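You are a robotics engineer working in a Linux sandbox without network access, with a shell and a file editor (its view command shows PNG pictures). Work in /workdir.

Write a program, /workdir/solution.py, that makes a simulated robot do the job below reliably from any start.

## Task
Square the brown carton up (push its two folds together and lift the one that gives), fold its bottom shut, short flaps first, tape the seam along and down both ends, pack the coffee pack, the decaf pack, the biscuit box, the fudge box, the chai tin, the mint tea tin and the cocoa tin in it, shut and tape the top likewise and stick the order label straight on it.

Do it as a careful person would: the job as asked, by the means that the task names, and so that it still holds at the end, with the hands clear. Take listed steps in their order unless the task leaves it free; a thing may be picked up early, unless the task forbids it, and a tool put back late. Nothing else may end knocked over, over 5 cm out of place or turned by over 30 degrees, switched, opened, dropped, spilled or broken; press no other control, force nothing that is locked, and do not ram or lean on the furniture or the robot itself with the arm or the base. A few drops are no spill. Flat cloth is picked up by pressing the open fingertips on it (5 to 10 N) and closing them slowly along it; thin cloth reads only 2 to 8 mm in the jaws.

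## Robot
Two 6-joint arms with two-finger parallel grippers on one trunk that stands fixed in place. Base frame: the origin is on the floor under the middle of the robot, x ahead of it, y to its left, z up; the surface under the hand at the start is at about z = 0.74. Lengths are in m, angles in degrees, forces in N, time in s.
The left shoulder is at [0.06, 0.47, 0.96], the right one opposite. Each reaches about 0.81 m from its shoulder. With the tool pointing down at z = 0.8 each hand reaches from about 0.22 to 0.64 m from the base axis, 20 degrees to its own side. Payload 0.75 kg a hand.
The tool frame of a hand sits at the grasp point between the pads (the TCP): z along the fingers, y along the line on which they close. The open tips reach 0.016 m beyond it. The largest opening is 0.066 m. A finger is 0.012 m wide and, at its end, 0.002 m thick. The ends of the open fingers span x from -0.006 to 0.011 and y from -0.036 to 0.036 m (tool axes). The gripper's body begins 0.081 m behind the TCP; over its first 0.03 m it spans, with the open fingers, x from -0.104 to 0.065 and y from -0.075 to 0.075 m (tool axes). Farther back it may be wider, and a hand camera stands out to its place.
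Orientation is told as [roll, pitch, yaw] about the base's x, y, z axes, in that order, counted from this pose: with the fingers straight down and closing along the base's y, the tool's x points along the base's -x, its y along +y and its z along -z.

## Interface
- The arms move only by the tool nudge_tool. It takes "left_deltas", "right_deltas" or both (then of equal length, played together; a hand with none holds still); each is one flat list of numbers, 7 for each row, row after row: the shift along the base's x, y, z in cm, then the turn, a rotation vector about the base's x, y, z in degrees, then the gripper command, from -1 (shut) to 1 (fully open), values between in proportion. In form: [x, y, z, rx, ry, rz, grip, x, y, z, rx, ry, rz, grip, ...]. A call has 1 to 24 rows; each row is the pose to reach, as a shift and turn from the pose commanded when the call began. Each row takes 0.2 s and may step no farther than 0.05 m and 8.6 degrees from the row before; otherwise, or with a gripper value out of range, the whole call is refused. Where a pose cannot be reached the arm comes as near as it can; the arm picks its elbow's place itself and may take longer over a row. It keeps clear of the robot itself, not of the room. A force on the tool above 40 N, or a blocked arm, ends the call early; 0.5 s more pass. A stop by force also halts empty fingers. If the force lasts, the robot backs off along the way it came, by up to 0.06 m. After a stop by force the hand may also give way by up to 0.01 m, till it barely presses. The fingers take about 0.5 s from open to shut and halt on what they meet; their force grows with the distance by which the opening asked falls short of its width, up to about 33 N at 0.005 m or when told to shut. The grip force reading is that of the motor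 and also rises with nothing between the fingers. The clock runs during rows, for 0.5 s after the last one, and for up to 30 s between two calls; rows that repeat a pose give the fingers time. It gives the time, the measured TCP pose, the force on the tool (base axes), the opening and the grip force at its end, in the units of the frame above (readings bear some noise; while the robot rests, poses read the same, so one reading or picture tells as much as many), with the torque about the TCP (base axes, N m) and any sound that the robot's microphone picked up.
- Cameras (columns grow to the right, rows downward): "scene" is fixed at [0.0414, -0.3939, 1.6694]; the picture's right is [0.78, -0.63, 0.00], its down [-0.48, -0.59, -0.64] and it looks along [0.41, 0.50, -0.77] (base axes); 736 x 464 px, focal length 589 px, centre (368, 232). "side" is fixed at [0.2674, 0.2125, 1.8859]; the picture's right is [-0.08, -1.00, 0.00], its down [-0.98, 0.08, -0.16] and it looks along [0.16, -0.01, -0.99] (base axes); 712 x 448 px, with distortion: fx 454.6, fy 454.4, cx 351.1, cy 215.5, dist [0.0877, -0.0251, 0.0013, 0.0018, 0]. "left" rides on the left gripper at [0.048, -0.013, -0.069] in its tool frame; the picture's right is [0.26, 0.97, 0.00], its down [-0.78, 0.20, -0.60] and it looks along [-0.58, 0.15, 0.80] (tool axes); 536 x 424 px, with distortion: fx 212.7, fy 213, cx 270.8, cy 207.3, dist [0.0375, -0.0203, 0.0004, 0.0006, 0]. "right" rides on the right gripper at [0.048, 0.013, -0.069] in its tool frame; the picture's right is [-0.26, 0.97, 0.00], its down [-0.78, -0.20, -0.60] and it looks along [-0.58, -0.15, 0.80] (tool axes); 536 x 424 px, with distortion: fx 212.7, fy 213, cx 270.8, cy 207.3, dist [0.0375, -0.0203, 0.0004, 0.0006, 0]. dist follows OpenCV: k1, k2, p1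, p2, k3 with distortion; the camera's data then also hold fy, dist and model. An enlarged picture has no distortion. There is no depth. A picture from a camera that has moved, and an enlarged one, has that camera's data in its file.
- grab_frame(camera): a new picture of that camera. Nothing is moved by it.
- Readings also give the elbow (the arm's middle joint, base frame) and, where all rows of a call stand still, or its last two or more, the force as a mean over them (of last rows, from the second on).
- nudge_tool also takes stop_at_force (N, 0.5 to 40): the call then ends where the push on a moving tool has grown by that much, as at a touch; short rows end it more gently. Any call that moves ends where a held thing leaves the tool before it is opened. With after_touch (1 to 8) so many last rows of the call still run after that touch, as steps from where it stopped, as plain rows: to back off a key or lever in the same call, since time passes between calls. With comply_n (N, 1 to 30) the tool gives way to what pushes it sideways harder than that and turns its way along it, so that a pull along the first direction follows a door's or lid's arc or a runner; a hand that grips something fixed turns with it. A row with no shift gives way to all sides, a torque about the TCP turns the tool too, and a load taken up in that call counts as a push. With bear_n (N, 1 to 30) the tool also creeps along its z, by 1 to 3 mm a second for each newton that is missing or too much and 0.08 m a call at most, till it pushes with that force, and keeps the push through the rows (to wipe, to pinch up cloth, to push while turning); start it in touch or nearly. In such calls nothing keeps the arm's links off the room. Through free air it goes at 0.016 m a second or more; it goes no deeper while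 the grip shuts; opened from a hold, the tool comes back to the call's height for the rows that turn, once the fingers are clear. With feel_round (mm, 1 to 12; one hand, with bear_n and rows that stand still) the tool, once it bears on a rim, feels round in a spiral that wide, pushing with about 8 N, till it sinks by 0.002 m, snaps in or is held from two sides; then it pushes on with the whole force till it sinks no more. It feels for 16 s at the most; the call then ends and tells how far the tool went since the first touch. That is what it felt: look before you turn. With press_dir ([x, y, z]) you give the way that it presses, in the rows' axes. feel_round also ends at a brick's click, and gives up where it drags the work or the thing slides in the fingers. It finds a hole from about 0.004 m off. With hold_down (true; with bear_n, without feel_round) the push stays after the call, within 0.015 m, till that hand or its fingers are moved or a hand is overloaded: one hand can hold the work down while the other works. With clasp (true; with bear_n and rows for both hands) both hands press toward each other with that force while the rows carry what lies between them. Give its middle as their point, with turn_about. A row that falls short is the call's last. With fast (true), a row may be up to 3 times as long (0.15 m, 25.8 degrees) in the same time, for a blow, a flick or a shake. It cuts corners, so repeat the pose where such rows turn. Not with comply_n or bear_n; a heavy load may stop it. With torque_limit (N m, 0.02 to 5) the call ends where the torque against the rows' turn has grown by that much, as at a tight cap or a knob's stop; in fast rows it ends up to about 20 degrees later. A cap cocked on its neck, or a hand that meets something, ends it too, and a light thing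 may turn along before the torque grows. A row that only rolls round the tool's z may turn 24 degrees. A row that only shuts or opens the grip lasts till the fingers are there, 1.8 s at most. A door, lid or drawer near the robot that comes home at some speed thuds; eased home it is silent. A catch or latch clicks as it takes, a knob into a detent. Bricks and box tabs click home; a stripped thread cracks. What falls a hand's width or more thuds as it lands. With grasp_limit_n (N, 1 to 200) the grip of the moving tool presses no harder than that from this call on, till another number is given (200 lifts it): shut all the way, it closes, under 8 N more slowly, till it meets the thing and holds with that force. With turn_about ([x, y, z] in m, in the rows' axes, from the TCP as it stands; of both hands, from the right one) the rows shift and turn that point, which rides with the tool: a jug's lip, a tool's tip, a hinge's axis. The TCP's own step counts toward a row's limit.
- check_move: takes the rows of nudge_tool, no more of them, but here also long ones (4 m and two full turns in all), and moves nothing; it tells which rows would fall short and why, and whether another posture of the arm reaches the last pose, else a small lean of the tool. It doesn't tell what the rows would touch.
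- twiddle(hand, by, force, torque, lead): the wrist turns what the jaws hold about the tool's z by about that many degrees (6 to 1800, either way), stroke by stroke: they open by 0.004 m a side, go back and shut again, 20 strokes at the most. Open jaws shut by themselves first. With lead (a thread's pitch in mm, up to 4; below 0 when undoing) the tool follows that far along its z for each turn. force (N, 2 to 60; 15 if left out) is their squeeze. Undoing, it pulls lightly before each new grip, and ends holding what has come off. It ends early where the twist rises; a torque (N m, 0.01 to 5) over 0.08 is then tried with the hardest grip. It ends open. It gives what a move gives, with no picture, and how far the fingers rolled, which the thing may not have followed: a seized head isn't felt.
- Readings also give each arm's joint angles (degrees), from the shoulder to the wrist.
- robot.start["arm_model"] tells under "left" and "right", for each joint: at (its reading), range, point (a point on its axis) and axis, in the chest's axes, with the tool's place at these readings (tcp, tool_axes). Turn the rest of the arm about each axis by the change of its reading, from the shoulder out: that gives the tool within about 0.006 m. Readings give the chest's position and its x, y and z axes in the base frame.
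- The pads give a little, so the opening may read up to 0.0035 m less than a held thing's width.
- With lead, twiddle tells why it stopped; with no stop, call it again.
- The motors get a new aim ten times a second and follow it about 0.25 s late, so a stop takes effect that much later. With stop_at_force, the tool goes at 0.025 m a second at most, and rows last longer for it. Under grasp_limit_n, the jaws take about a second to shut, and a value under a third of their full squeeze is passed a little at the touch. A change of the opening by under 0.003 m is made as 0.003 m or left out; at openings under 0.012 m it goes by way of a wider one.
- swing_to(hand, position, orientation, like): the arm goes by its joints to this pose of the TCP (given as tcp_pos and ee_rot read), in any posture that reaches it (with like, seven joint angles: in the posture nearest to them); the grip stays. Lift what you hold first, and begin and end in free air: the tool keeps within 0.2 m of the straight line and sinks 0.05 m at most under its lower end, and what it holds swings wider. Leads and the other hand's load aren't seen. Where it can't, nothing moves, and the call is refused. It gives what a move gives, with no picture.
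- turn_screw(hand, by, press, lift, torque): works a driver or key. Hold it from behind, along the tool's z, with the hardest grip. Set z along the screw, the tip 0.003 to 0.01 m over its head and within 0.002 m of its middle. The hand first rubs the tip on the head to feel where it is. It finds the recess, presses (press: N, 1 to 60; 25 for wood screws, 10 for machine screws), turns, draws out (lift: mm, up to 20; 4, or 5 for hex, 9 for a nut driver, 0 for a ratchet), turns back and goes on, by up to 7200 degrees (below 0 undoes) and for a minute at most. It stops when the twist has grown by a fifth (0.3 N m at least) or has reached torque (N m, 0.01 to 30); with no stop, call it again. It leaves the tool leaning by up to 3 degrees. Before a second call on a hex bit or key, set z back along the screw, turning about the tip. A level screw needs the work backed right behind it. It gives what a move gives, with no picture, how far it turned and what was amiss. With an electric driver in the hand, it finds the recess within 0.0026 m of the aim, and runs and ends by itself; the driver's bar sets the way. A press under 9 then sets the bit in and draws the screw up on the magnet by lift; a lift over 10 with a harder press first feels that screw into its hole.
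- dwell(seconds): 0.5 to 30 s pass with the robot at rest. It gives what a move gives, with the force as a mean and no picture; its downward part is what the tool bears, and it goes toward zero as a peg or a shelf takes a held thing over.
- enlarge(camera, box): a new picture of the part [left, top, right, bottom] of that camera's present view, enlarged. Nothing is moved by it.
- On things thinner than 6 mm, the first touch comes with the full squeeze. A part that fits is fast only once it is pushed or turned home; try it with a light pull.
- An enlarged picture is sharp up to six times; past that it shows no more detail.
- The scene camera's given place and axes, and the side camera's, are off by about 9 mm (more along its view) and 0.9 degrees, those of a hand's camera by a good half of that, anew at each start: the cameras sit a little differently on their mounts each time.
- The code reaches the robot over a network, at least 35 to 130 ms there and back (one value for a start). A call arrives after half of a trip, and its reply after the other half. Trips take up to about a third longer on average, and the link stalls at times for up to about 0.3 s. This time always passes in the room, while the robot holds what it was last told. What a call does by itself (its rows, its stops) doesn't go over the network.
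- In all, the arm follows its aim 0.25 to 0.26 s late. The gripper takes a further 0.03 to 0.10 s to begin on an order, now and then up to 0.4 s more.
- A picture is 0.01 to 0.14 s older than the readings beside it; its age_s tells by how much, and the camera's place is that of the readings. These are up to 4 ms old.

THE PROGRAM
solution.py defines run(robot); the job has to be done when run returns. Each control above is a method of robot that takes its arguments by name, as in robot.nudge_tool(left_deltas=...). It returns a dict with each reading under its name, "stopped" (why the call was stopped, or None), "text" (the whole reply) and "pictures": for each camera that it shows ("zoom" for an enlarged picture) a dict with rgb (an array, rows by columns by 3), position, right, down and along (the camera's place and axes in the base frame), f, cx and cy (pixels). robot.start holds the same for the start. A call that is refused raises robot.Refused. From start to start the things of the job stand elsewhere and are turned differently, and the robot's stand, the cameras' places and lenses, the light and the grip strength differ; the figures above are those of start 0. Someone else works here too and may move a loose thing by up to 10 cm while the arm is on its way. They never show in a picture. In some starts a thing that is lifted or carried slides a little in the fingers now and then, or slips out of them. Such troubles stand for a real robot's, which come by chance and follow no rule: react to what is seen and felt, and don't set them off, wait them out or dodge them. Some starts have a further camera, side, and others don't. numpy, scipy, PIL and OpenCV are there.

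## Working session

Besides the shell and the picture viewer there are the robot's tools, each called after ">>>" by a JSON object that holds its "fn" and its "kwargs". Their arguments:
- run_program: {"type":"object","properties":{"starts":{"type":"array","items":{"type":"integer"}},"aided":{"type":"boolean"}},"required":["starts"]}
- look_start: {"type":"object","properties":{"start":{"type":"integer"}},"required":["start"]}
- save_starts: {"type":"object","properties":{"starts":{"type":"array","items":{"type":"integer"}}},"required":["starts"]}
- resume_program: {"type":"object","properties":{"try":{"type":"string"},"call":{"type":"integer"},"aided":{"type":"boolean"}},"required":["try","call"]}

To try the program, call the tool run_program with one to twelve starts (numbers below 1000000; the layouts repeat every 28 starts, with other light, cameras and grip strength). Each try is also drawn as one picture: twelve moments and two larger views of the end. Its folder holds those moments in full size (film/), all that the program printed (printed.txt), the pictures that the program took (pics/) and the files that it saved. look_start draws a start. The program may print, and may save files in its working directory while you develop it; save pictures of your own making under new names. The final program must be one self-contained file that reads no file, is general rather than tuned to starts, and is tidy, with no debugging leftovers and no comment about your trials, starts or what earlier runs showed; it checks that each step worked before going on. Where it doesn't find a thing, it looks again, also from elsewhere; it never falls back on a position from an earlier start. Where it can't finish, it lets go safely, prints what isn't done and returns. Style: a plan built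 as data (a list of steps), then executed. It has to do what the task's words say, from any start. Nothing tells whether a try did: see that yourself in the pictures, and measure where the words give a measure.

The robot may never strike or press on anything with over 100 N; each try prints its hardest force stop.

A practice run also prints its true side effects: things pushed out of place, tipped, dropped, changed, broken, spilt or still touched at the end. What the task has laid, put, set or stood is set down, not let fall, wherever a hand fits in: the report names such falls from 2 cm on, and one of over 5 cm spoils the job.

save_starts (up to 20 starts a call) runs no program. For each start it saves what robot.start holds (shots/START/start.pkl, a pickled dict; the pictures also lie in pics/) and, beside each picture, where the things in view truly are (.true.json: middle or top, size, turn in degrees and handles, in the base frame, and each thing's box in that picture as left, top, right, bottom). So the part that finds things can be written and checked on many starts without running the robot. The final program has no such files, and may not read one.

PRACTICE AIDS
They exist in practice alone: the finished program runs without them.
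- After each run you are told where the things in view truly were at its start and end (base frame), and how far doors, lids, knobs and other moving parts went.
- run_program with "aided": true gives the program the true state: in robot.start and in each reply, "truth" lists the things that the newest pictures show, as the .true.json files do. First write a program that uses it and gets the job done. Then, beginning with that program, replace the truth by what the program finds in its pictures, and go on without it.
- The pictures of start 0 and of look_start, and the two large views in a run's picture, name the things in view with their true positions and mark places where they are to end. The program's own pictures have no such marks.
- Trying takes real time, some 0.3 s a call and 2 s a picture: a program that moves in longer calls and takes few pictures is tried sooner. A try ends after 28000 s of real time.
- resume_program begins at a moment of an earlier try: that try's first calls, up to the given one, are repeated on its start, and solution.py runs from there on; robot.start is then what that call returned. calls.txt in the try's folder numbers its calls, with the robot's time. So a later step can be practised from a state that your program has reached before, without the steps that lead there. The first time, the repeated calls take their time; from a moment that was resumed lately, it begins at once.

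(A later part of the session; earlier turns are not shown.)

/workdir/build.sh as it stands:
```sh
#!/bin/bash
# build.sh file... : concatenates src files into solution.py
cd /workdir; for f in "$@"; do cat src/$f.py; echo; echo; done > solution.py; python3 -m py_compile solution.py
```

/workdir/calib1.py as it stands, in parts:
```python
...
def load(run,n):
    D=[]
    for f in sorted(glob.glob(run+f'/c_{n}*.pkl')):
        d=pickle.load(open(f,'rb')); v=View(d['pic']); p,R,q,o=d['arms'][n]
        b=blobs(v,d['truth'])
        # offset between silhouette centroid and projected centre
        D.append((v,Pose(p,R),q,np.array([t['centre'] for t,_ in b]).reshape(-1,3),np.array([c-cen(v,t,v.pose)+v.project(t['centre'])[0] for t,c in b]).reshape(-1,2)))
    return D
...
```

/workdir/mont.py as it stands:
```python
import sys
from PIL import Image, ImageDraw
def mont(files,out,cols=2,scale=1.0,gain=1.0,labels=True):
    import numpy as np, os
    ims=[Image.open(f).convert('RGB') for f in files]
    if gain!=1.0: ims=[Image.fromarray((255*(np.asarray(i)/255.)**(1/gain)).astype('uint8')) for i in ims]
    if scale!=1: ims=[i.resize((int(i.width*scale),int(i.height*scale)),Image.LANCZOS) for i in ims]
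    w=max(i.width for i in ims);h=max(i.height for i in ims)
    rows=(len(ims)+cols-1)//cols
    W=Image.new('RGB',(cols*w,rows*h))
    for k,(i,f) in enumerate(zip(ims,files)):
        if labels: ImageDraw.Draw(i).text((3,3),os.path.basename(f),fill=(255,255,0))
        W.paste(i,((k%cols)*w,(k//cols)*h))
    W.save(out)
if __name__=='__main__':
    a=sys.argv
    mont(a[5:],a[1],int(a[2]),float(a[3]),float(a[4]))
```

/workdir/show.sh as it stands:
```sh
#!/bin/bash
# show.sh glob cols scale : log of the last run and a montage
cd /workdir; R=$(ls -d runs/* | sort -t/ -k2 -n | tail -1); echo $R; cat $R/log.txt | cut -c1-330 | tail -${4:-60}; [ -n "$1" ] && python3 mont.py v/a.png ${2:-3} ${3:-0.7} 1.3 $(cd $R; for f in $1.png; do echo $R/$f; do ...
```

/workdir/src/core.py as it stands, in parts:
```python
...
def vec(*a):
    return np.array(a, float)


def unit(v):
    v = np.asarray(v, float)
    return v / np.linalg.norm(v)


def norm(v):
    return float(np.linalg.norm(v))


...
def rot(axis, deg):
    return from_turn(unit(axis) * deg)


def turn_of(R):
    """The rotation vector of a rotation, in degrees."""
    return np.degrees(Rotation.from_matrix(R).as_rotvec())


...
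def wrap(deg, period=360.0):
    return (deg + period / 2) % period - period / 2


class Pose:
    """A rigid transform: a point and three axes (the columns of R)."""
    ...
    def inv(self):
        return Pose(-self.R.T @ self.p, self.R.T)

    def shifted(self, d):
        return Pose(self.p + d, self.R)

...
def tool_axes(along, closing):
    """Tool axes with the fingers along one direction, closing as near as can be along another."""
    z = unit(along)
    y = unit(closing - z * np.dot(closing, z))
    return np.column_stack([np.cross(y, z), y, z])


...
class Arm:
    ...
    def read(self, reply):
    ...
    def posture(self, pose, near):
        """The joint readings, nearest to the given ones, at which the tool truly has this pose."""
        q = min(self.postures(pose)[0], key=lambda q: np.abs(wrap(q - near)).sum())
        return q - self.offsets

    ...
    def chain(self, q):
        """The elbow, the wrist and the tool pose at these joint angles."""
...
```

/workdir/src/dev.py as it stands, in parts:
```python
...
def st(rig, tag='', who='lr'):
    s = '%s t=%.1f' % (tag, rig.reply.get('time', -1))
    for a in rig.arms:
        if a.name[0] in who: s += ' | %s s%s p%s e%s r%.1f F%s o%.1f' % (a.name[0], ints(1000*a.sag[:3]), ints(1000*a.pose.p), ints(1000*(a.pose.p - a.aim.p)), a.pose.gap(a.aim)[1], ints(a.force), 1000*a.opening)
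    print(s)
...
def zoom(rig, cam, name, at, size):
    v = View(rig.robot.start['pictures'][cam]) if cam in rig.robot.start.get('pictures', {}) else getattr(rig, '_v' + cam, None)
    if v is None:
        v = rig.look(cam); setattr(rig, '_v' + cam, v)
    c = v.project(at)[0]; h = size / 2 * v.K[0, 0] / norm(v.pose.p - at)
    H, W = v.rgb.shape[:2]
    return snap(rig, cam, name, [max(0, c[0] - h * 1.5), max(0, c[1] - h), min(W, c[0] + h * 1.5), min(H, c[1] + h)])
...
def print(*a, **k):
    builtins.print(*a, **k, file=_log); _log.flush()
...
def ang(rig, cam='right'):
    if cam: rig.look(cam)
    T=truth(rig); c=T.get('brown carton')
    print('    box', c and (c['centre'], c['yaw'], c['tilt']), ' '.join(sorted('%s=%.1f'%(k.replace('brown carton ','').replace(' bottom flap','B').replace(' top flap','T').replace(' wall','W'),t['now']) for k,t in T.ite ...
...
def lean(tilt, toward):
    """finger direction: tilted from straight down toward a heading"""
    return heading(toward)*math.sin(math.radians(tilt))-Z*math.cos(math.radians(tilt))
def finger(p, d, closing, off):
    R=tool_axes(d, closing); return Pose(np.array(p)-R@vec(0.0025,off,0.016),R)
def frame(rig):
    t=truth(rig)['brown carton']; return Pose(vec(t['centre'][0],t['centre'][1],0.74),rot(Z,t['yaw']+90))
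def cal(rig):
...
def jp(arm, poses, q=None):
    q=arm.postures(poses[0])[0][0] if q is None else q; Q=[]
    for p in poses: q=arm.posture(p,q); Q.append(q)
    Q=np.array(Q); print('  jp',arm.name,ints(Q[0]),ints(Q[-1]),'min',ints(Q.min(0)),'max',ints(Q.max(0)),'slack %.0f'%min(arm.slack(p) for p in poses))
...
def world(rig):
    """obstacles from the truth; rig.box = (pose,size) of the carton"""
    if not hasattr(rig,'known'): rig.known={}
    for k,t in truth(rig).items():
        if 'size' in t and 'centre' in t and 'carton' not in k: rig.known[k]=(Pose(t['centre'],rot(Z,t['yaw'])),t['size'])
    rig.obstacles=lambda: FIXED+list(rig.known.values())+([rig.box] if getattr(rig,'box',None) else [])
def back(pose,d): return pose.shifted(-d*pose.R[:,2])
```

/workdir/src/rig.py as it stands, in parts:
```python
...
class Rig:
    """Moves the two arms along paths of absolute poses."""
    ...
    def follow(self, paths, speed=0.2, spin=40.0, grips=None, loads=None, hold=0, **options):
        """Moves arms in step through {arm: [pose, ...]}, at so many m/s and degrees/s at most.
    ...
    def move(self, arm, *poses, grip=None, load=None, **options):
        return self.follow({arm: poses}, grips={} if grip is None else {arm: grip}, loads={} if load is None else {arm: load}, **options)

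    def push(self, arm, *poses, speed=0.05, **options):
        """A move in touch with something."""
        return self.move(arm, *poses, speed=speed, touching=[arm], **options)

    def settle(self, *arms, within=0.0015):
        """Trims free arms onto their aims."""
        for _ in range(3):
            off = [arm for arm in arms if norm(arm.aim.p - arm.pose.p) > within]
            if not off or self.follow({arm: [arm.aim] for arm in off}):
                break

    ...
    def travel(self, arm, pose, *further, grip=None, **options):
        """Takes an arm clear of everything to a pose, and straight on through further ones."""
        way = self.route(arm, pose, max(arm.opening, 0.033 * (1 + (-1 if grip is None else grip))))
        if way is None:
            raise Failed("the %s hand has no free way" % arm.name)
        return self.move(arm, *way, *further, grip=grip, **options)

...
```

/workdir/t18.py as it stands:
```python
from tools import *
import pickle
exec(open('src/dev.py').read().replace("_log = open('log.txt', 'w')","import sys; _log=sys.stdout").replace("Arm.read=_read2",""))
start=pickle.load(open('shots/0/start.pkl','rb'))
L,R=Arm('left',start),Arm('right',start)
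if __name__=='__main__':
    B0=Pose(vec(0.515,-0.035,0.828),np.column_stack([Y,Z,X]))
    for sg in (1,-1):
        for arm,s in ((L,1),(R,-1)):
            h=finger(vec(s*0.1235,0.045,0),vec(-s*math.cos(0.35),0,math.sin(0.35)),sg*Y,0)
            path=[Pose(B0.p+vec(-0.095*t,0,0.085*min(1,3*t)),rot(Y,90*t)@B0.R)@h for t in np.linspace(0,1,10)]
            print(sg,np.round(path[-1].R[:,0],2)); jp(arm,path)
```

View /workdir/start0/pics/000_scene.png

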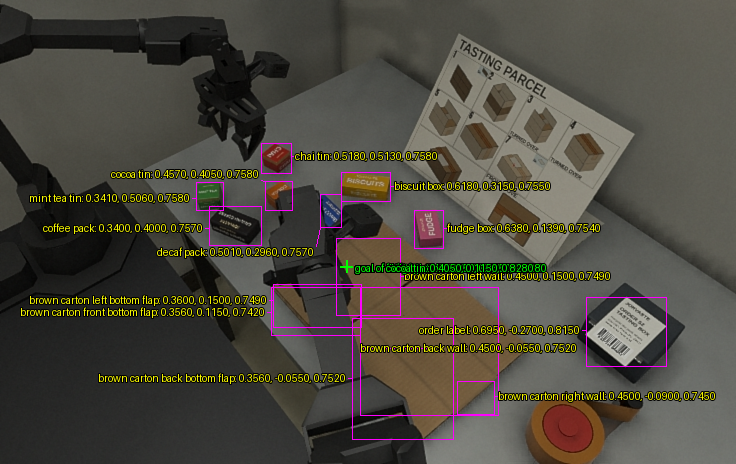

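```bash
cd /workdir; cp src/exp.py src/exp_fold.py; cat > src/exp.py <<'EOF'
def experiment(robot):
    rig = Rig(robot); L, R = rig.arms; cal(rig); rig.shot=robot.start; world(rig)
    F=frame(rig); rig.box=(F@Pose(vec(0,-0.085,0.007)),(0.275,0.41,0.014))
    spots=[vec(x,y,0.74) for x in np.arange(0.3,0.5,0.02) for y in np.arange(0.1,0.3,0.02)]
    p=max(spots,key=lambda s:min([norm(s[:2]-k[0].p[:2]) for k in rig.known.values()]+[s[1]-0.0]))
    print(p)
    for d,c in ((lean(0,0),Y),(lean(25,-90),X),(lean(25,0),Y)):
        P=lambda z: finger(p+z*Z,d,c,0)
        rig.travel(L,P(0.05),P(0.006),grip=-1); rig.settle(L)
        rig.push(L,P(0),load=-5*Z)
        for ld in ((0,0,-15),(0,0,-30),(0,0,-40),(20,0,-40),(-20,0,-40),(0,0,-40),(0,20,-40),(0,40,-40),(0,-20,-40),(0,-40,-40),(0,0,-40),(0,0,-20)):
            rig.push(L,P(0),load=vec(*ld)); st(rig,str(ld),'l')
        rig.move(L,P(0.05))
EOF
./build.sh core see calib rig dev exp
```

```text
(no output)
```

>>> {"fn": "run_program", "kwargs": {"starts": [4], "aided": true}}

```text
start 4: the program ran to its end; ended at 13 s after 9 calls; force stops 1, the hardest at 42 N; side effects: none; picture: runs/043_start4/film.png
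truly, at the start (base frame, m): brown carton middle [0.4, -0.085, 0.742], turned -90.0 degrees; coffee pack middle [0.304, 0.172, 0.757], turned -114.0 degrees; brown carton inside top [0.355, -0.085, 0.828], turned -90.0 degrees; decaf pack middle [0.42, 0.333, 0.757], turned 74.0 degrees; biscuit box middle [0.461, 0.151, 0.755], turned 24.0 degrees; fudge box middle [0.603, -0.041, 0.754], turned -148.0 degrees; chai tin middle [0.575, 0.096, 0.758], turned 164.0 degrees; mint tea tin middle [0.5, 0.245, 0.758], turned 106.0 degrees; cocoa tin middle [0.618, 0.211, 0.758], turned 14.0 degrees; order label middle [0.645, -0.47, 0.815], turned -90.0 degrees; brown carton left bottom flap middle [0.31, -0.05, 0.749], turned to 0.0 degrees (shut 90.0, open 0.0); brown carton front bottom flap middle [0.306, -0.085, 0.742], turned to 0.0 degrees (shut 90.0, open 0.0); brown carton left wall middle [0.4, -0.05, 0.749], turned to 2.0 degrees (shut 90.0, open 0.0); brown carton back bottom flap middle [0.306, -0.255, 0.752], turned to 0.0 degrees (shut 90.0, open 0.0); brown carton back wall middle [0.4, -0.255, 0.752], turned to 178.0 degrees (shut 90.0, open 0.0); brown carton left top flap middle [0.49, -0.05, 0.749], turned to 0.0 degrees (shut 90.0, open 0.0)
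truly, at the end (base frame, m): brown carton middle [0.4, -0.085, 0.742], turned -90.0 degrees; coffee pack middle [0.304, 0.172, 0.757], turned -114.0 degrees; brown carton inside top [0.355, -0.085, 0.828], turned -90.0 degrees; decaf pack middle [0.42, 0.333, 0.757], turned 74.0 degrees; biscuit box middle [0.461, 0.151, 0.755], turned 24.0 degrees; fudge box middle [0.603, -0.041, 0.754], turned -148.0 degrees; chai tin middle [0.575, 0.096, 0.758], turned 164.0 degrees; mint tea tin middle [0.5, 0.245, 0.758], turned 106.0 degrees; cocoa tin middle [0.618, 0.211, 0.758], turned 14.0 degrees; order label middle [0.645, -0.47, 0.815], turned -90.0 degrees; brown carton left bottom flap middle [0.31, -0.05, 0.749], turned to 0.0 degrees (shut 90.0, open 0.0); brown carton front bottom flap middle [0.306, -0.085, 0.742], turned to 0.0 degrees (shut 90.0, open 0.0); brown carton left wall middle [0.4, -0.05, 0.749], turned to 2.0 degrees (shut 90.0, open 0.0); brown carton back bottom flap middle [0.306, -0.255, 0.752], turned to 0.0 degrees (shut 90.0, open 0.0); brown carton back wall middle [0.4, -0.255, 0.752], turned to 178.0 degrees (shut 90.0, open 0.0); brown carton left top flap middle [0.49, -0.05, 0.749], turned to 0.0 degrees (shut 90.0, open 0.0)
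truly, parts that move: brown carton left bottom flap turns from 90 (shut) to 0 (open) degrees: 0 at the start, 0 to 0 on the way, 0 at the end; brown carton front bottom flap turns from 90 (shut) to 0 (open) degrees: 0 at the start, 0 to 0 on the way, 0 at the end; brown carton left wall turns from 90 (shut) to 0 (open) degrees: 2 at the start, 2 to 2 on the way, 2 at the end; brown carton back bottom flap turns from 90 (shut) to 0 (open) degrees: 0 at the start, 0 to 0 on the way, 0 at the end; brown carton back wall turns from 90 (shut) to 0 (open) degrees: 178 at the start, 178 to 178 on the way, 178 at the end; brown carton left top flap turns from 90 (shut) to 0 (open) degrees: 0 at the start, 0 to 0 on the way, 0 at the end
```

```bash
cd /workdir; ./show.sh
```

```text
runs/043_start4
[0.32 0.28 0.74]
(0, 0, -15) t=7.4 | l s(4,-3,-2) p(323,280,756) e(1,0,0) r0.3 F(-2,4,20) o0.0
(0, 0, -30) t=9.1 | l s(4,-3,-2) p(323,280,756) e(1,0,0) r0.4 F(-1,2,23) o0.0
(0, 0, -40) t=10.5 | l s(4,-3,-2) p(323,280,756) e(1,0,0) r0.4 F(0,0,34) o0.0
  >> t=12.7 stopped in row 7 (left hand): the force on the tool passed its limit at 42 N (the readings are from after the stop); the commanded pose is now the measured one
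STOP t=12.7 | l s(4,-3,-2) p(324,278,756) e(0,0,0) r0.0 F(2,-1,4) o0.1 | r s(0,0,0) p(337,-104,1050) e(0,0,0) r0.0 F(0,-2,-1) o66.0
    box ([0.4, -0.085, 0.742], -90.0, 0) backB=0.0 backW=178.0 frontB=0.0 leftB=0.0 leftT=0.0 leftW=2.0
```

```bash
cd /workdir; sed -i 's/for ld in (.*/for ld in ((0,0,-10),(0,0,-28),(0,0,-24),(12,0,-24),(-12,0,-24),(0,0,-24),(0,15,-24),(0,35,-24),(0,0,-24),(0,-15,-24),(0,-35,-24),(0,0,-24),(0,0,-10)):/' src/exp.py; sed -i 's/rig = Rig(robot);/rig = Rig(robot); rig.lax=True;/' src/exp.py; ./build.sh core see calib rig dev exp
```

```text
(no output)
```

>>> {"fn": "run_program", "kwargs": {"starts": [4], "aided": true}}

```text
start 4: the program ran to its end; ended at 103 s after 53 calls; force stops 8, the hardest at 46 N; side effects: none; picture: runs/044_start4/film.png
truly, at the start (base frame, m): brown carton middle [0.4, -0.085, 0.742], turned -90.0 degrees; coffee pack middle [0.304, 0.172, 0.757], turned -114.0 degrees; brown carton inside top [0.355, -0.085, 0.828], turned -90.0 degrees; decaf pack middle [0.42, 0.333, 0.757], turned 74.0 degrees; biscuit box middle [0.461, 0.151, 0.755], turned 24.0 degrees; fudge box middle [0.603, -0.041, 0.754], turned -148.0 degrees; chai tin middle [0.575, 0.096, 0.758], turned 164.0 degrees; mint tea tin middle [0.5, 0.245, 0.758], turned 106.0 degrees; cocoa tin middle [0.618, 0.211, 0.758], turned 14.0 degrees; order label middle [0.645, -0.47, 0.815], turned -90.0 degrees; brown carton left bottom flap middle [0.31, -0.05, 0.749], turned to 0.0 degrees (shut 90.0, open 0.0); brown carton front bottom flap middle [0.306, -0.085, 0.742], turned to 0.0 degrees (shut 90.0, open 0.0); brown carton left wall middle [0.4, -0.05, 0.749], turned to 2.0 degrees (shut 90.0, open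 0.0); brown carton back bottom flap middle [0.306, -0.255, 0.752], turned to 0.0 degrees (shut 90.0, open 0.0); brown carton back wall middle [0.4, -0.255, 0.752], turned to 178.0 degrees (shut 90.0, open 0.0); brown carton left top flap middle [0.49, -0.05, 0.749], turned to 0.0 degrees (shut 90.0, open 0.0)
truly, at the end (base frame, m): brown carton middle [0.4, -0.085, 0.742], turned -90.0 degrees; coffee pack middle [0.304, 0.172, 0.757], turned -114.0 degrees; brown carton inside top [0.355, -0.085, 0.828], turned -90.0 degrees; decaf pack middle [0.42, 0.333, 0.757], turned 74.0 degrees; biscuit box middle [0.461, 0.151, 0.755], turned 24.0 degrees; fudge box middle [0.603, -0.041, 0.754], turned -148.0 degrees; chai tin middle [0.575, 0.096, 0.758], turned 164.0 degrees; mint tea tin middle [0.5, 0.245, 0.758], turned 106.0 degrees; cocoa tin middle [0.618, 0.211, 0.758], turned 14.0 degrees; order label middle [0.645, -0.47, 0.815], turned -90.0 degrees; brown carton left bottom flap middle [0.31, -0.05, 0.749], turned to 0.0 degrees (shut 90.0, open 0.0); brown carton front bottom flap middle [0.306, -0.085, 0.742], turned to 0.0 degrees (shut 90.0, open 0.0); brown carton left wall middle [0.4, -0.05, 0.749], turned to 2.0 degrees (shut 90.0, open 0.0); brown carton back bottom flap middle [0.306, -0.255, 0.752], turned to 0.0 degrees (shut 90.0, open 0.0); brown carton back wall middle [0.4, -0.255, 0.752], turned to 178.0 degrees (shut 90.0, open 0.0); brown carton left top flap middle [0.49, -0.05, 0.749], turned to 0.0 degrees (shut 90.0, open 0.0)
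truly, parts that move: brown carton left bottom flap turns from 90 (shut) to 0 (open) degrees: 0 at the start, 0 to 0 on the way, 0 at the end; brown carton front bottom flap turns from 90 (shut) to 0 (open) degrees: 0 at the start, 0 to 0 on the way, 0 at the end; brown carton left wall turns from 90 (shut) to 0 (open) degrees: 2 at the start, 2 to 2 on the way, 2 at the end; brown carton back bottom flap turns from 90 (shut) to 0 (open) degrees: 0 at the start, 0 to 0 on the way, 0 at the end; brown carton back wall turns from 90 (shut) to 0 (open) degrees: 178 at the start, 178 to 178 on the way, 178 at the end; brown carton left top flap turns from 90 (shut) to 0 (open) degrees: 0 at the start, 0 to 0 on the way, 0 at the end
```

```bash
cd /workdir; ./show.sh | cut -c1-100; cat > t20.py <<'EOF'
from t18 import *
f=sorted(glob.glob('runs/*/reads.pkl'))[-1]
rows=[]
for name,q,tp,tR,sp,sR,F,Tq,stop in pickle.load(open(f,'rb')):
    if stop or name!='left' or tp[2]>0.765: continue
    a=L; a.offsets=np.zeros(6)
    fk=a.chain(q)[2]; told=Pose(tp,tR); sent=Pose(sp,sR)
    want=sent@told.inv()@fk
    qs=a.posture(want,q); dq=wrap(qs-q)
    J=np.array([np.r_[(a.chain(q+s)[2].p-fk.p)/1e-4,np.radians(turn_of(a.chain(q+s)[2].R@fk.R.T))/1e-4] for s in np.degrees(1e-4)*np.eye(6)])
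    rows.append(np.r_[dq,-J@np.r_[F,Tq]])
r=np.array(rows); print(np.round(r,1))
for j in range(6):
    k=np.polyfit(r[:,j],r[:,6+j],1); print('  ',j,np.round(k,2),'res %.2f'%np.std(np.polyval(k,r[:,j])-r[:,6+j]),'range',np.round([r[:,j].min(),r[:,j].max()],1))
EOF
python3 t20.py
```

```text
runs/044_start4
[0.32 0.28 0.74]
(0, 0, -10) t=7.0 | l s(4,-3,-2) p(323,280,756) e(1,0,0) r0.3 F(-5,6,14) o0.0
(0, 0, -28) t=8.9 | l s(4,-3,-2) p(323,280,756) e(1,0,0) r0.4 F(0,1,25) o0.0
(0, 0, -24) t=9.9 | l s(4,-3,-2) p(323,280,756) e(1,0,0) r0.4 F(-4,3,24) o0.0
(12, 0, -24) t=11.4 | l s(4,-3,-2) p(324,280,756) e(1,0,0) r0.4 F(-14,8,28) o0.0
(-12, 0, -24) t=13.6 | l s(4,-3,-2) p(323,280,756) e(1,0,0) r0.5 F(9,-3,23) o0.0
(0, 0, -24) t=15.1 | l s(4,-3,-2) p(324,280,756) e(1,0,0) r0.4 F(-3,2,25) o0.0
(0, 15, -24) t=16.7 | l s(4,-3,-2) p(323,280,756) e(1,0,0) r0.3 F(5,-10,18) o0.0
(0, 35, -24) t=18.8 | l s(4,-3,-2) p(323,280,756) e(0,0,0) r0.5 F(11,-19,20) o0.0
(0, 0, -24) t=21.9 | l s(4,-3,-2) p(323,281,756) e(1,1,0) r0.4 F(-2,2,23) o0.0
(0, -15, -24) t=23.5 | l s(4,-3,-2) p(324,281,756) e(1,1,0) r0.5 F(-8,12,32) o0.0
  >> t=25.5 stopped in row 7 (left hand): the force on the tool passed its limit at 40 N (the readin
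(0, -35, -24) t=25.5 | l s(4,-3,-2) p(325,278,757) e(0,0,0) r0.0 F(1,0,-1) o0.0
(0, 0, -24) t=27.8 | l s(4,-3,-2) p(324,280,756) e(2,0,0) r0.3 F(1,-1,16) o0.0
(0, 0, -10) t=29.4 | l s(4,-3,-2) p(324,280,756) e(2,0,0) r0.3 F(1,-1,8) o0.0
(0, 0, -10) t=39.9 | l s(3,-3,1) p(319,284,759) e(-1,-1,3) r0.6 F(-11,6,26) o0.0
  >> t=42.0 stopped in row 6 (left hand): the force on the tool passed its limit at 44 N (the readin
(0, 0, -28) t=42.0 | l s(3,-3,1) p(319,284,759) e(0,0,0) r0.0 F(-2,-1,2) o0.0
  >> t=44.2 stopped in row 8 (left hand): the force on the tool passed its limit at 44 N (the readin
(0, 0, -24) t=44.2 | l s(3,-3,1) p(321,283,759) e(0,0,0) r0.0 F(-3,0,3) o0.3
  >> t=46.4 stopped in row 8 (left hand): the force on the tool passed its limit at 40 N (the readin
(12, 0, -24) t=46.4 | l s(3,-3,1) p(325,282,759) e(0,0,0) r0.0 F(0,0,1) o0.0
(-12, 0, -24) t=48.8 | l s(3,-3,1) p(326,280,758) e(6,-5,3) r2.1 F(9,-5,18) o0.0
(0, 0, -24) t=50.2 | l s(3,-3,1) p(326,280,758) e(6,-5,3) r2.3 F(-1,1,25) o0.0
(0, 15, -24) t=51.9 | l s(3,-3,1) p(326,280,758) e(6,-5,3) r2.4 F(2,-8,25) o0.0
(0, 35, -24) t=53.9 | l s(3,-3,1) p(326,280,758) e(6,-5,3) r2.6 F(3,-13,32) o0.0
(0, 0, -24) t=57.0 | l s(3,-3,1) p(326,280,758) e(6,-5,3) r2.5 F(1,-2,17) o0.0
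(0, -15, -24) t=58.7 | l s(3,-3,1) p(327,280,758) e(7,-5,3) r2.1 F(0,7,20) o0.0
(0, -35, -24) t=60.8 | l s(3,-3,1) p(327,280,759) e(7,-5,3) r1.6 F(-4,16,21) o0.0
(0, 0, -24) t=63.9 | l s(3,-3,1) p(327,280,759) e(7,-5,3) r1.9 F(1,0,22) o0.0
(0, 0, -10) t=65.5 | l s(3,-3,1) p(326,280,759) e(6,-5,3) r2.0 F(3,0,14) o0.0
(0, 0, -10) t=77.0 | l s(0,-1,2) p(316,279,759) e(1,-1,3) r0.3 F(-9,8,26) o0.0
  >> t=79.0 stopped in row 6 (left hand): the force on the tool passed its limit at 46 N (the readin
(0, 0, -28) t=79.0 | l s(0,-1,2) p(316,279,759) e(0,0,0) r0.0 F(-6,2,11) o0.0
(0, 0, -24) t=81.2 | l s(0,-1,2) p(316,279,758) e(0,-1,3) r1.7 F(-6,5,30) o0.0
  >> t=83.4 stopped in row 4 (left hand): the force on the tool passed its limit at 43 N (the readin
(12, 0, -24) t=83.4 | l s(0,-1,2) p(316,279,759) e(0,0,0) r0.0 F(-5,2,9) o0.0
(-12, 0, -24) t=85.8 | l s(0,-1,2) p(316,279,758) e(0,-1,3) r1.9 F(1,5,32) o0.6
(0, 0, -24) t=87.3 | l s(0,-1,2) p(316,279,758) e(0,-1,3) r1.8 F(-7,6,29) o0.6
(0, 15, -24) t=88.9 | l s(0,-1,2) p(316,279,758) e(0,-1,3) r1.8 F(0,-5,21) o0.5
(0, 35, -24) t=90.9 | l s(0,-1,2) p(315,281,758) e(-1,1,3) r1.5 F(4,-17,20) o0.0
  >> t=93.9 stopped in row 12 (left hand): the force on the tool passed its limit at 46 N (the readi
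(0, 0, -24) t=93.9 | l s(0,-1,2) p(315,281,759) e(0,0,0) r0.0 F(-3,0,8) o0.0
(0, -15, -24) t=96.6 | l s(0,-1,2) p(317,278,758) e(2,-2,3) r2.0 F(-11,19,32) o1.7
  >> t=97.5 stopped in row 2 (left hand): the force on the tool passed its limit at 41 N (the readin
(0, -35, -24) t=97.5 | l s(0,-1,2) p(317,278,759) e(0,0,0) r0.0 F(-6,2,10) o2.0
(0, 0, -24) t=99.7 | l s(0,-1,2) p(318,280,758) e(2,0,3) r1.9 F(-1,4,20) o0.0
(0, 0, -10) t=101.4 | l s(0,-1,2) p(318,280,759) e(2,0,3) r1.9 F(-9,8,24) o0.0
[[ 0.2  1.5 -0.7 -0.3  0.1  0.2  0.4  1.3  1.4  0.1  0.3 -0.1]
 [ 0.   1.6 -1.6 -0.1  0.3  0.2  0.1  0.  -1.2 -0.  -0.5 -0.1]
 [-0.1  1.4 -1.5  0.1  0.2 -0.  -0.1 -0.3 -1.8  0.  -1.1  0.1]
 [ 0.   1.7 -1.4 -0.   0.2 -0.1  0.3  1.1 -1.1  0.1 -1.   0. ]
 [ 0.   1.9 -1.  -0.  -0.  -0.1  0.4  3.3 -1.   0.2 -1.3  0. ]
 [ 0.1  2.7 -0.4 -0.3  0.   0.3  0.3  7.9  3.3  0.2 -0.4  0. ]
 [ 0.2  2.4 -0.5 -0.4 -0.1  0.5 -0.   7.1  1.8  0.1 -0.7  0.1]
 [-0.3  2.2 -1.4 -0.6 -1.1  0.4 -0.7  5.6 -3.2 -0.2 -3.4  0. ]
 [ 0.8  2.7  0.5 -0.1  0.7  0.6  0.9  9.2  7.5  0.4  1.7 -0. ]
 [ 0.2  2.4 -0.5 -0.3 -0.2  0.3 -0.2  7.2  2.   0.  -0.9  0. ]
 [-0.9  2.7  0.4 -0.8  0.8  0.3 -1.5  7.8  7.2 -0.6  2.  -0.1]
 [-2.3  3.1  1.5 -1.3  2.   0.6 -2.8 11.  12.7 -1.   4.4 -0.1]
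 [ 0.3  2.4 -0.6 -0.2 -0.2  0.6  0.1  6.8  2.1  0.1 -0.7  0. ]
 [ 1.3  2.2 -1.4  0.2 -1.1  0.6  1.3  7.1 -1.9  0.6 -3.2  0.1]
 [ 0.3  1.1  0.6 -0.5 -0.3  0.1  0.1  5.8  3.3  0.   0.5 -0.1]
 [ 0.4  0.5  0.  -0.7 -0.2  0.6 -0.1  2.9  2.  -0.   0.4 -0. ]
 [ 0.4  0.5  0.5  3.6 -1.3 -3.6  0.   0.3 -0.3  0.1 -0.3  0. ]
 [ 0.6  0.3  0.7  2.9 -1.1 -2.8  0.3  0.6  0.8 -0.1  0.2  0. ]
 [ 0.4 -0.8  0.1  2.2 -0.9 -2.3  0.1 -0.9 -0.1  0.1  0.2  0. ]
 [ 0.4  1.2 -0.3  3.  -1.4 -3.   0.1  5.4 -3.1  0.6 -2.2 -0. ]
 [ 0.6  1.4 -0.3  2.5 -1.7 -2.5 -0.2  5.3 -2.2  0.2 -2.2 -0.1]
 [ 0.6  2.   1.8 -1.5  0.6  1.   0.6  8.2  7.8 -1.4  0.2 -0.1]
 [ 0.1  1.7  0.7 -1.4 -0.4  1.3  0.1  7.6  3.1 -0.6 -1.2 -0. ]
 [-1.1  1.9  1.2 -1.6 -0.7  1.  -1.7  8.8  5.7 -1.3 -2.  -0.1]
 [-2.7  2.3  1.9 -1.6 -1.2  0.2 -2.8 11.6  8.3 -1.8 -2.7 -0. ]
 [-0.3  1.9  0.5 -1.4  0.4  1.2 -0.3  6.   3.5 -0.6 -0.6  0.1]
 [ 1.   1.5  0.2 -1.   0.4  1.1  1.8  5.8  1.5 -0.1 -0.  -0. ]
 [ 2.5  1.2 -0.3  0.6  1.  -0.2  3.4  4.4 -1.6  0.6  0.4 -0. ]
 [ 0.   1.7  0.9 -0.3 -0.5 -0.1  0.1  7.1  3.7 -0.7 -1.1 -0. ]
 [-0.   1.1  0.4 -0.3 -0.   0.   0.6  4.9  3.3 -0.6 -0.3 -0. ]
 [-0.1  0.1  0.7 -4.8 -1.1  5.5  0.2  0.  -0.6 -0.  -0.4  0. ]
 [-0.1  1.   0.5 -7.  -0.9  7.8 -0.5  4.9 -3.5 -0.5 -0.9  0. ]
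 [-0.2  1.2  0.6 -6.6 -1.2  7.4  0.1  5.6 -1.6 -0.1 -1.2  0.1]
 [-0.2  2.   0.5  0.2 -1.   0.1  0.3  7.8  1.   0.1 -1.7  0. ]
 [ 0.5  2.2  1.   0.  -1.4  0.3  1.4  9.4  3.6  0.4 -2.8  0. ]
 [-0.   2.   0.3 -0.1 -0.5  0.3  0.1  7.1 -0.  -0.1 -1.2 -0. ]
 [-1.2  2.3  1.2  1.5  0.1 -1.1 -1.3  7.5  5.   0.5 -0.3 -0.1]
 [-2.8  2.7  2.7  0.9  0.8 -0.4 -3.6  9.6 10.4  1.2  1.  -0.1]
 [ 1.2  1.5 -0.7  0.  -1.6 -0.   2.6  5.7 -5.  -0.5 -3.1  0.1]
 [ 0.4  1.9  0.4 -0.5 -0.8  0.6  0.7  5.8  1.8  0.2 -1.5  0. ]
 [ 0.4  1.3 -0.2  0.6 -0.5 -0.5  0.3  5.  -1.9 -0.3 -1.1 -0. ]]
   0 [1.24 0.02] res 0.40 range [-2.8  2.5]
   1 [3.13 0.32] res 2.00 range [-0.8  3.1]
   2 [2.93 1.25] res 2.68 range [-1.6  2.7]
   3 [ 0.11 -0.08] res 0.53 range [-7.   3.6]
   4 [ 1.44 -0.21] res 0.89 range [-1.7  2. ]
   5 [ 0.   -0.01] res 0.06 range [-3.6  7.8]
```

```bash
cd /workdir; sed -i 's/^JOINT_STIFFNESS = .*/JOINT_STIFFNESS = vec(1.25, 5.5, 4.8, 1.0, 2.1, 0.8)  # N m for each degree/' src/core.py; ls shots; cat > t21.py <<'EOF'
from t18 import *
import json
LAY={}
for s in range(14):
    try: T=json.load(open(glob.glob('shots/%d/pics/*side*.true.json'%s)[0] if glob.glob('shots/%d/pics/*side*.true.json'%s) else glob.glob('shots/%d/pics/*scene*.true.json'%s)[0]))
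    except Exception as e: print(s,e); continue
    D={}
    for f in glob.glob('shots/%d/pics/*.true.json'%s):
        T=json.load(open(f)); T=T['things'] if isinstance(T,dict) and 'things' in T else T
        D.update({t['name']:t for t in T})
    LAY[s]=D
if __name__=='__main__':
    for s,D in LAY.items():
        print(s,*[(k[:5],D[k]['centre'][:2],D[k]['yaw']) for k in D if k in('brown carton','order label') or 'gun' in k])
EOF
python3 t21.py
```

```text
0
1
10
11
12
13
2
3
4
5
6
7
8
9
0 ('brown', [0.45, 0.115], -90.0) ('order', [0.695, -0.27], -90.0)
1 ('brown', [0.408, 0.033], -78.0) ('order', [0.73, -0.256], -62.0)
2 ('brown', [0.438, -0.018], -89.0) ('order', [0.686, -0.296], -106.0)
3 ('brown', [0.382, -0.042], -93.0) ('order', [0.7, -0.373], -84.0)
4 ('brown', [0.4, -0.085], -90.0) ('order', [0.645, -0.47], -90.0)
5 ('brown', [0.404, 0.02], -68.0) ('order', [0.686, -0.288], -70.0)
6 ('brown', [0.5, -0.035], -90.0) ('order', [0.745, -0.42], -90.0)
7 ('brown', [0.432, 0.075], -86.0) ('order', [0.725, -0.273], -116.0)
8 ('brown', [0.364, 0.062], -87.0) ('order', [0.641, -0.274], -75.0)
9 ('brown', [0.413, 0.019], -91.0) ('order', [0.73, -0.354], -76.0)
10 ('brown', [0.45, 0.115], -90.0) ('order', [0.695, -0.27], -90.0)
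11 ('brown', [0.45, -0.085], -90.0) ('order', [0.695, -0.47], -90.0)
12 ('brown', [0.404, -0.045], -87.0) ('order', [0.758, -0.345], -107.0)
13 ('brown', [0.45, 0.015], -90.0) ('order', [0.695, -0.37], -90.0)
```

```bash
cd /workdir; cat > src/exp.py <<'EOF'
def straddle(F, phi, forward=15):
    c,s=math.cos(math.radians(phi)),math.sin(math.radians(phi))
    le=np.interp(phi,[10,60],[15,30]); g=0.066
    fold=vec(0,-0.12-0.17*c-0.0035*s,0.0035+0.17*s-0.0035*c)
    top=0.007+0.17*s
    depth=np.interp(phi,[50,85],[0.009,g*math.sin(math.radians(30))])
    slope=math.radians(max(phi,90-le))
    at=fold+(fold[2]-top+depth)*vec(0,1/math.tan(slope),-1)
    Rm=rot(X,le)@tool_axes(rot(Y,-forward)@-Z,Y)
    return F@Pose(at-Rm@vec(0.0025,-g/2,0.016),Rm)
def across(F,phi):
    c,s=math.cos(math.radians(phi)),math.sin(math.radians(phi))
    return F.R@unit(vec(0,0.24+0.17*c,-0.17*s))*np.interp(phi,[2,20,45,90,135],[21,20,17,10,8])
def experiment(robot):
    rig = Rig(robot); L, R = rig.arms; cal(rig); rig.shot=robot.start; world(rig)
    F=frame(rig); rig.box=(F@Pose(vec(0,-0.085,0.007)),(0.275,0.41,0.014)); Yf=F.R[:,1]
    A=lambda y,z: F@finger(vec(0,0.12+y,z),lean(30,-90),Y,0)
    C=lambda phi: straddle(F,phi)
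    print(np.round(A(0,0).R[:,0],2),np.round(C(0).R[:,0],2)); jp(L,[A(0,0)]); jp(R,[C(p) for p in range(2,136,10)])
    rig.travel(L,A(0.008,0.05),A(0.008,0.005),grip=-1); rig.travel(R,C(2).shifted(0.05*Z-0.01*Yf),C(2).shifted(-0.01*Yf)); rig.settle(L,R); st(rig,'pre')
    fence=A(0.008,0.001)
    rig.follow({L:[fence],R:[C(2).shifted(0.006*Yf)]},loads={L:-4*Z},speed=0.03,touching=rig.arms); st(rig,'touch')
    F=F.shifted(0.006*Yf)
    def go(phis,left=True,**o):
        pr=lambda p: -np.interp(p,[75,90],[0,8])*Z
        paths={R:[C(p) for p in phis]}; loads={R:[across(F,p)+pr(p) for p in phis]}
        if left: paths[L]=[fence]; loads[L]=[-0.85*(across(F,p)@Yf)*Yf-4*Z for p in phis]
        rig.follow(paths,loads=loads,touching=rig.arms,speed=0.07,**o); st(rig,str(phis[-1])); ang(rig,'scene')
    go([2]); go([10,20]); go([30,40,50]); go([60,70,80]); zoom(rig,'scene','a0',F@vec(0,-0.05,0.08),0.45)
    rig.follow({L:[fence.shifted(0.02*Yf+0.02*Z),fence.shifted(0.17*Yf+0.12*Z)]},touching=[L]); ang(rig,'scene')
    go([90,100],False); go([110,120,130,135],False); zoom(rig,'scene','a1',F@vec(0,-0.05,0.08),0.45)
    robot.dwell(seconds=6)
    rig.push(R,*[C(p) for p in (125,115,105,95,85)],load=[-7*Z,-6*Z,-4*Z,-2*Z,0*Z],speed=0.08); ang(rig,'scene')
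    rig.move(R,back(R.aim,0.06)); ang(rig,'scene'); zoom(rig,'scene','a2',F@vec(0,-0.05,0.08),0.45)
EOF
./build.sh core see calib rig dev exp
```

```text
(no output)
```

>>> {"fn": "run_program", "kwargs": {"starts": [4], "aided": true}}

```text
start 4: the program ran to its end; ended at 16 s after 11 calls; force stops 0; side effects: tp carton is still touched; tp carton right is still touched; picture: runs/045_start4/film.png
truly, at the start (base frame, m): brown carton middle [0.4, -0.085, 0.742], turned -90.0 degrees; coffee pack middle [0.304, 0.172, 0.757], turned -114.0 degrees; brown carton inside top [0.355, -0.085, 0.828], turned -90.0 degrees; decaf pack middle [0.42, 0.333, 0.757], turned 74.0 degrees; biscuit box middle [0.461, 0.151, 0.755], turned 24.0 degrees; fudge box middle [0.603, -0.041, 0.754], turned -148.0 degrees; chai tin middle [0.575, 0.096, 0.758], turned 164.0 degrees; mint tea tin middle [0.5, 0.245, 0.758], turned 106.0 degrees; cocoa tin middle [0.618, 0.211, 0.758], turned 14.0 degrees; order label middle [0.645, -0.47, 0.815], turned -90.0 degrees; brown carton left bottom flap middle [0.31, -0.05, 0.749], turned to 0.0 degrees (shut 90.0, open 0.0); brown carton front bottom flap middle [0.306, -0.085, 0.742], turned to 0.0 degrees (shut 90.0, open 0.0); brown carton left wall middle [0.4, -0.05, 0.749], turned to 2.0 degrees (shut 90.0, open 0.0); brown carton back bottom flap middle [0.306, -0.255, 0.752], turned to 0.0 degrees (shut 90.0, open 0.0); brown carton back wall middle [0.4, -0.255, 0.752], turned to 178.0 degrees (shut 90.0, open 0.0); brown carton left top flap middle [0.49, -0.05, 0.749], turned to 0.0 degrees (shut 90.0, open 0.0)
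truly, at the end (base frame, m): brown carton middle [0.407, -0.073, 0.773], turned -89.0 degrees; coffee pack middle [0.304, 0.172, 0.757], turned -114.0 degrees; brown carton inside top [0.362, -0.051, 0.857], turned -89.0 degrees; decaf pack middle [0.42, 0.333, 0.757], turned 74.0 degrees; biscuit box middle [0.461, 0.151, 0.755], turned 24.0 degrees; fudge box middle [0.603, -0.041, 0.754], turned -148.0 degrees; chai tin middle [0.575, 0.096, 0.758], turned 164.0 degrees; mint tea tin middle [0.5, 0.245, 0.758], turned 106.0 degrees; cocoa tin middle [0.618, 0.211, 0.758], turned 14.0 degrees; order label middle [0.645, -0.47, 0.815], turned -90.0 degrees; brown carton right wall middle [0.411, -0.27, 0.829], turned to 2.0 degrees (shut 90.0, open 0.0); brown carton left wall middle [0.406, -0.037, 0.77], turned to 2.0 degrees (shut 90.0, open 0.0); brown carton back wall middle [0.41, -0.234, 0.827], turned to 178.0 degrees (shut 90.0, open 0.0); brown carton right bottom flap middle [0.321, -0.272, 0.829], turned to -0.0 degrees (shut 90.0, open 0.0); brown carton right top flap middle [0.501, -0.268, 0.829], turned to -0.0 degrees (shut 90.0, open 0.0); brown carton left top flap middle [0.496, -0.035, 0.77], turned to 0.0 degrees (shut 90.0, open 0.0)
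truly, parts that move: brown carton left bottom flap turns from 90 (shut) to 0 (open) degrees: 0 at the start, 0 to 0 on the way, 0 at the end; brown carton front bottom flap turns from 90 (shut) to 0 (open) degrees: 0 at the start, 0 to 0 on the way, 0 at the end; brown carton left wall turns from 90 (shut) to 0 (open) degrees: 2 at the start, 2 to 2 on the way, 2 at the end; brown carton back bottom flap turns from 90 (shut) to 0 (open) degrees: 0 at the start, 0 to 0 on the way, 0 at the end; brown carton back wall turns from 90 (shut) to 0 (open) degrees: 178 at the start, 178 to 178 on the way, 178 at the end; brown carton left top flap turns from 90 (shut) to 0 (open) degrees: 0 at the start, 0 to 0 on the way, 0 at the end; brown carton front top flap turns from 90 (shut) to 0 (open) degrees: 0 at the start, 0 to 0 on the way, 0 at the end; brown carton right wall turns from 90 (shut) to 0 (open) degrees: 2 at the start, 2 to 2 on the way, 2 at the end
```

```bash
cd /workdir; ./show.sh 'a?' 3 0.6
```

```text
runs/045_start4
[-1. -0. -0.] [-0.97  0.07 -0.25]
  jp left (45,45,88,40,31,16) (45,45,88,40,31,16) min (45,45,88,40,31,16) max (45,45,88,40,31,16) slack 25
  jp right (13,20,133,53,14,-34) (42,20,108,29,23,23) min (13,1,108,29,14,-34) max (42,20,133,53,34,23) slack 5
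pre t=9.0 | l s(3,-5,6) p(403,52,758) e(1,1,-1) r0.3 F(-4,4,1) o0.0 | r s(5,3,-3) p(398,-358,768) e(0,-1,0) r0.4 F(-4,0,2) o66.0
touch t=10.2 | l s(3,-5,6) p(402,51,754) e(0,0,-1) r0.2 F(-4,3,5) o0.0 | r s(5,3,-3) p(399,-345,767) e(1,-4,-1) r0.6 F(-6,-5,6) o66.0
2 t=12.3 | l s(3,-5,6) p(405,51,753) e(2,0,-2) r0.3 F(-1,19,5) o0.0 | r s(5,3,-3) p(399,-339,768) e(0,1,0) r0.5 F(-3,-22,5) o66.0
    box ([0.402, -0.078, 0.742], -90.0, 0) backB=0.0 backW=178.0 leftT=0.0 leftW=2.0 rightB=-0.0 rightT=-0.0
20 t=14.1 | l s(3,-5,6) p(405,52,753) e(3,1,-2) r0.3 F(-3,22,8) o0.0 | r s(5,3,-3) p(398,-337,818) e(-1,-4,-4) r0.9 F(-3,-24,-3) o66.0
    box ([0.402, -0.077, 0.756], -90.0, 7) backW=178.0 leftT=0.0 leftW=2.0 rightB=-0.0 rightT=-0.0 rightW=2.0
  >> t=16.3 stopped in row 8 (right hand): the arm was blocked; the commanded pose is now the measured one
STOP t=16.3 | l s(3,-5,6) p(406,53,754) e(0,0,0) r0.0 F(-2,2,1) o0.0 | r s(5,3,-3) p(409,-324,875) e(0,0,0) r0.0 F(1,-1,3) o66.0
    box ([0.407, -0.073, 0.773], -89.0, 15) backW=178.0 leftT=0.0 leftW=2.0 rightB=-0.0 rightT=-0.0 rightW=2.0
```

View /workdir/v/a.png

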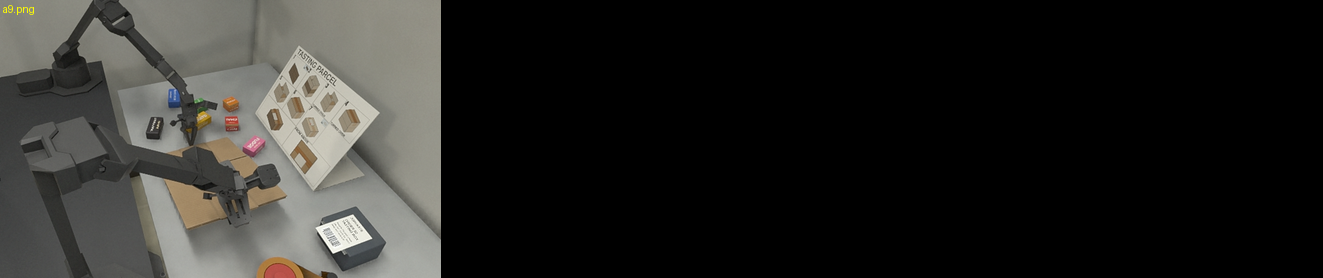

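```bash
cd /workdir; cp src/exp.py src/exp_straddle.py; python3 - <<'EOF'
s=open('src/exp.py').read()
s=s[:s.index('def experiment')]+'''def experiment(robot):
    rig = Rig(robot); L, R = rig.arms; cal(rig); rig.shot=robot.start; world(rig)
    F=frame(rig); rig.box=(F@Pose(vec(0,-0.085,0.007)),(0.275,0.41,0.014)); Yf=F.R[:,1]
    C=lambda phi,z: straddle(F,phi).shifted((z-0.0039)*Z)
    A=lambda y,z,le: F@finger(vec(0,0.12+y,z),lean(le,-90),Y,0)
    rig.travel(L,A(0.004,0.05,40),A(0.004,0.005,40),grip=-1); rig.travel(R,C(2,0.05).shifted(-0.012*Yf),C(2,0.004).shifted(-0.012*Yf)); rig.settle(L,R)
    rig.push(R,C(2,0).shifted(-0.012*Yf),load=-4*Z); st(rig,'table','r'); z0=R.pose.p[2]-R.aim.p[2]
    for le,z,P in ((40,0.0105,22),(40,0.0105,15),(40,0.007,22),(40,0.004,22),(25,0.0105,22),(25,0.007,22)):
        fence=A(0.004,0.001,le)
        rig.follow({L:[A(0.004,0.005,le)],R:[C(2,z+z0).shifted(-0.012*Yf)]}); rig.settle(L,R,within=0.0008)
        rig.follow({L:[fence],R:[C(2,z+z0).shifted(0.004*Yf)]},loads={L:-4*Z},speed=0.03,touching=rig.arms)
        def go(phis,P): rig.follow({L:[fence],R:[C(p,z+z0).shifted(0.004*Yf) for p in phis]},loads={L:-0.85*P*Yf-4*Z,R:P*Yf},touching=rig.arms,speed=0.03)
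        go([2],P); st(rig,'%s %s %s'%(le,z,P)); go([8],P); ang(rig,'scene'); go([16],P); ang(rig,'scene'); go([2],0)
'''
open('src/exp.py','w').write(s)
EOF
./build.sh core see calib rig dev exp
```

```text
(no output)
```

>>> {"fn": "run_program", "kwargs": {"starts": [4], "aided": true}}

```text
start 4: the program ran to its end; ended at 88 s after 72 calls; force stops 0; side effects: tp carton right is still touched; tp carton left is still touched; picture: runs/046_start4/film.png
truly, at the start (base frame, m): brown carton middle [0.4, -0.085, 0.742], turned -90.0 degrees; coffee pack middle [0.304, 0.172, 0.757], turned -114.0 degrees; brown carton inside top [0.355, -0.085, 0.828], turned -90.0 degrees; decaf pack middle [0.42, 0.333, 0.757], turned 74.0 degrees; biscuit box middle [0.461, 0.151, 0.755], turned 24.0 degrees; fudge box middle [0.603, -0.041, 0.754], turned -148.0 degrees; chai tin middle [0.575, 0.096, 0.758], turned 164.0 degrees; mint tea tin middle [0.5, 0.245, 0.758], turned 106.0 degrees; cocoa tin middle [0.618, 0.211, 0.758], turned 14.0 degrees; order label middle [0.645, -0.47, 0.815], turned -90.0 degrees; brown carton left bottom flap middle [0.31, -0.05, 0.749], turned to 0.0 degrees (shut 90.0, open 0.0); brown carton front bottom flap middle [0.306, -0.085, 0.742], turned to 0.0 degrees (shut 90.0, open 0.0); brown carton left wall middle [0.4, -0.05, 0.749], turned to 2.0 degrees (shut 90.0, open 0.0); brown carton back bottom flap middle [0.306, -0.255, 0.752], turned to 0.0 degrees (shut 90.0, open 0.0); brown carton back wall middle [0.4, -0.255, 0.752], turned to 178.0 degrees (shut 90.0, open 0.0); brown carton left top flap middle [0.49, -0.05, 0.749], turned to 0.0 degrees (shut 90.0, open 0.0)
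truly, at the end (base frame, m): brown carton middle [0.412, -0.083, 0.742], turned -92.0 degrees; coffee pack middle [0.304, 0.172, 0.757], turned -114.0 degrees; brown carton inside top [0.368, -0.082, 0.828], turned -92.0 degrees; decaf pack middle [0.42, 0.333, 0.757], turned 74.0 degrees; biscuit box middle [0.469, 0.144, 0.755], turned 30.0 degrees; fudge box middle [0.603, -0.041, 0.754], turned -148.0 degrees; chai tin middle [0.575, 0.096, 0.758], turned 164.0 degrees; mint tea tin middle [0.5, 0.245, 0.758], turned 106.0 degrees; cocoa tin middle [0.618, 0.211, 0.758], turned 14.0 degrees; order label middle [0.645, -0.47, 0.815], turned -90.0 degrees; brown carton left wall middle [0.413, -0.048, 0.749], turned to 2.3 degrees (shut 90.0, open 0.0); brown carton back wall middle [0.407, -0.253, 0.753], turned to 177.7 degrees (shut 90.0, open 0.0); brown carton right bottom flap middle [0.317, -0.286, 0.745], turned to -0.0 degrees (shut 90.0, open 0.0); brown carton right top flap middle [0.496, -0.291, 0.745], turned to -0.0 degrees (shut 90.0, open 0.0); brown carton left bottom flap middle [0.324, -0.046, 0.749], turned to 0.0 degrees (shut 90.0, open 0.0); brown carton back bottom flap middle [0.314, -0.25, 0.753], turned to 0.0 degrees (shut 90.0, open 0.0)
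truly, parts that move: brown carton left bottom flap turns from 90 (shut) to 0 (open) degrees: 0 at the start, 0 to 0 on the way, 0 at the end; brown carton front bottom flap turns from 90 (shut) to 0 (open) degrees: 0 at the start, 0 to 0 on the way, 0 at the end; brown carton left wall turns from 90 (shut) to 0 (open) degrees: 2 at the start, 2 to 17.2 on the way, 2.3 at the end; brown carton back bottom flap turns from 90 (shut) to 0 (open) degrees: 0 at the start, 0 to 0 on the way, 0 at the end; brown carton back wall turns from 90 (shut) to 0 (open) degrees: 178 at the start, 162.8 to 178 on the way, 177.7 at the end; brown carton left top flap turns from 90 (shut) to 0 (open) degrees: 0 at the start, 0 to 0 on the way, 0 at the end; brown carton front top flap turns from 90 (shut) to 0 (open) degrees: 0 at the start, 0 to 0 on the way, 0 at the end; brown carton right wall turns from 90 (shut) to 0 (open) degrees: 2 at the start, 2 to 17.2 on the way, 2.3 at the end
```

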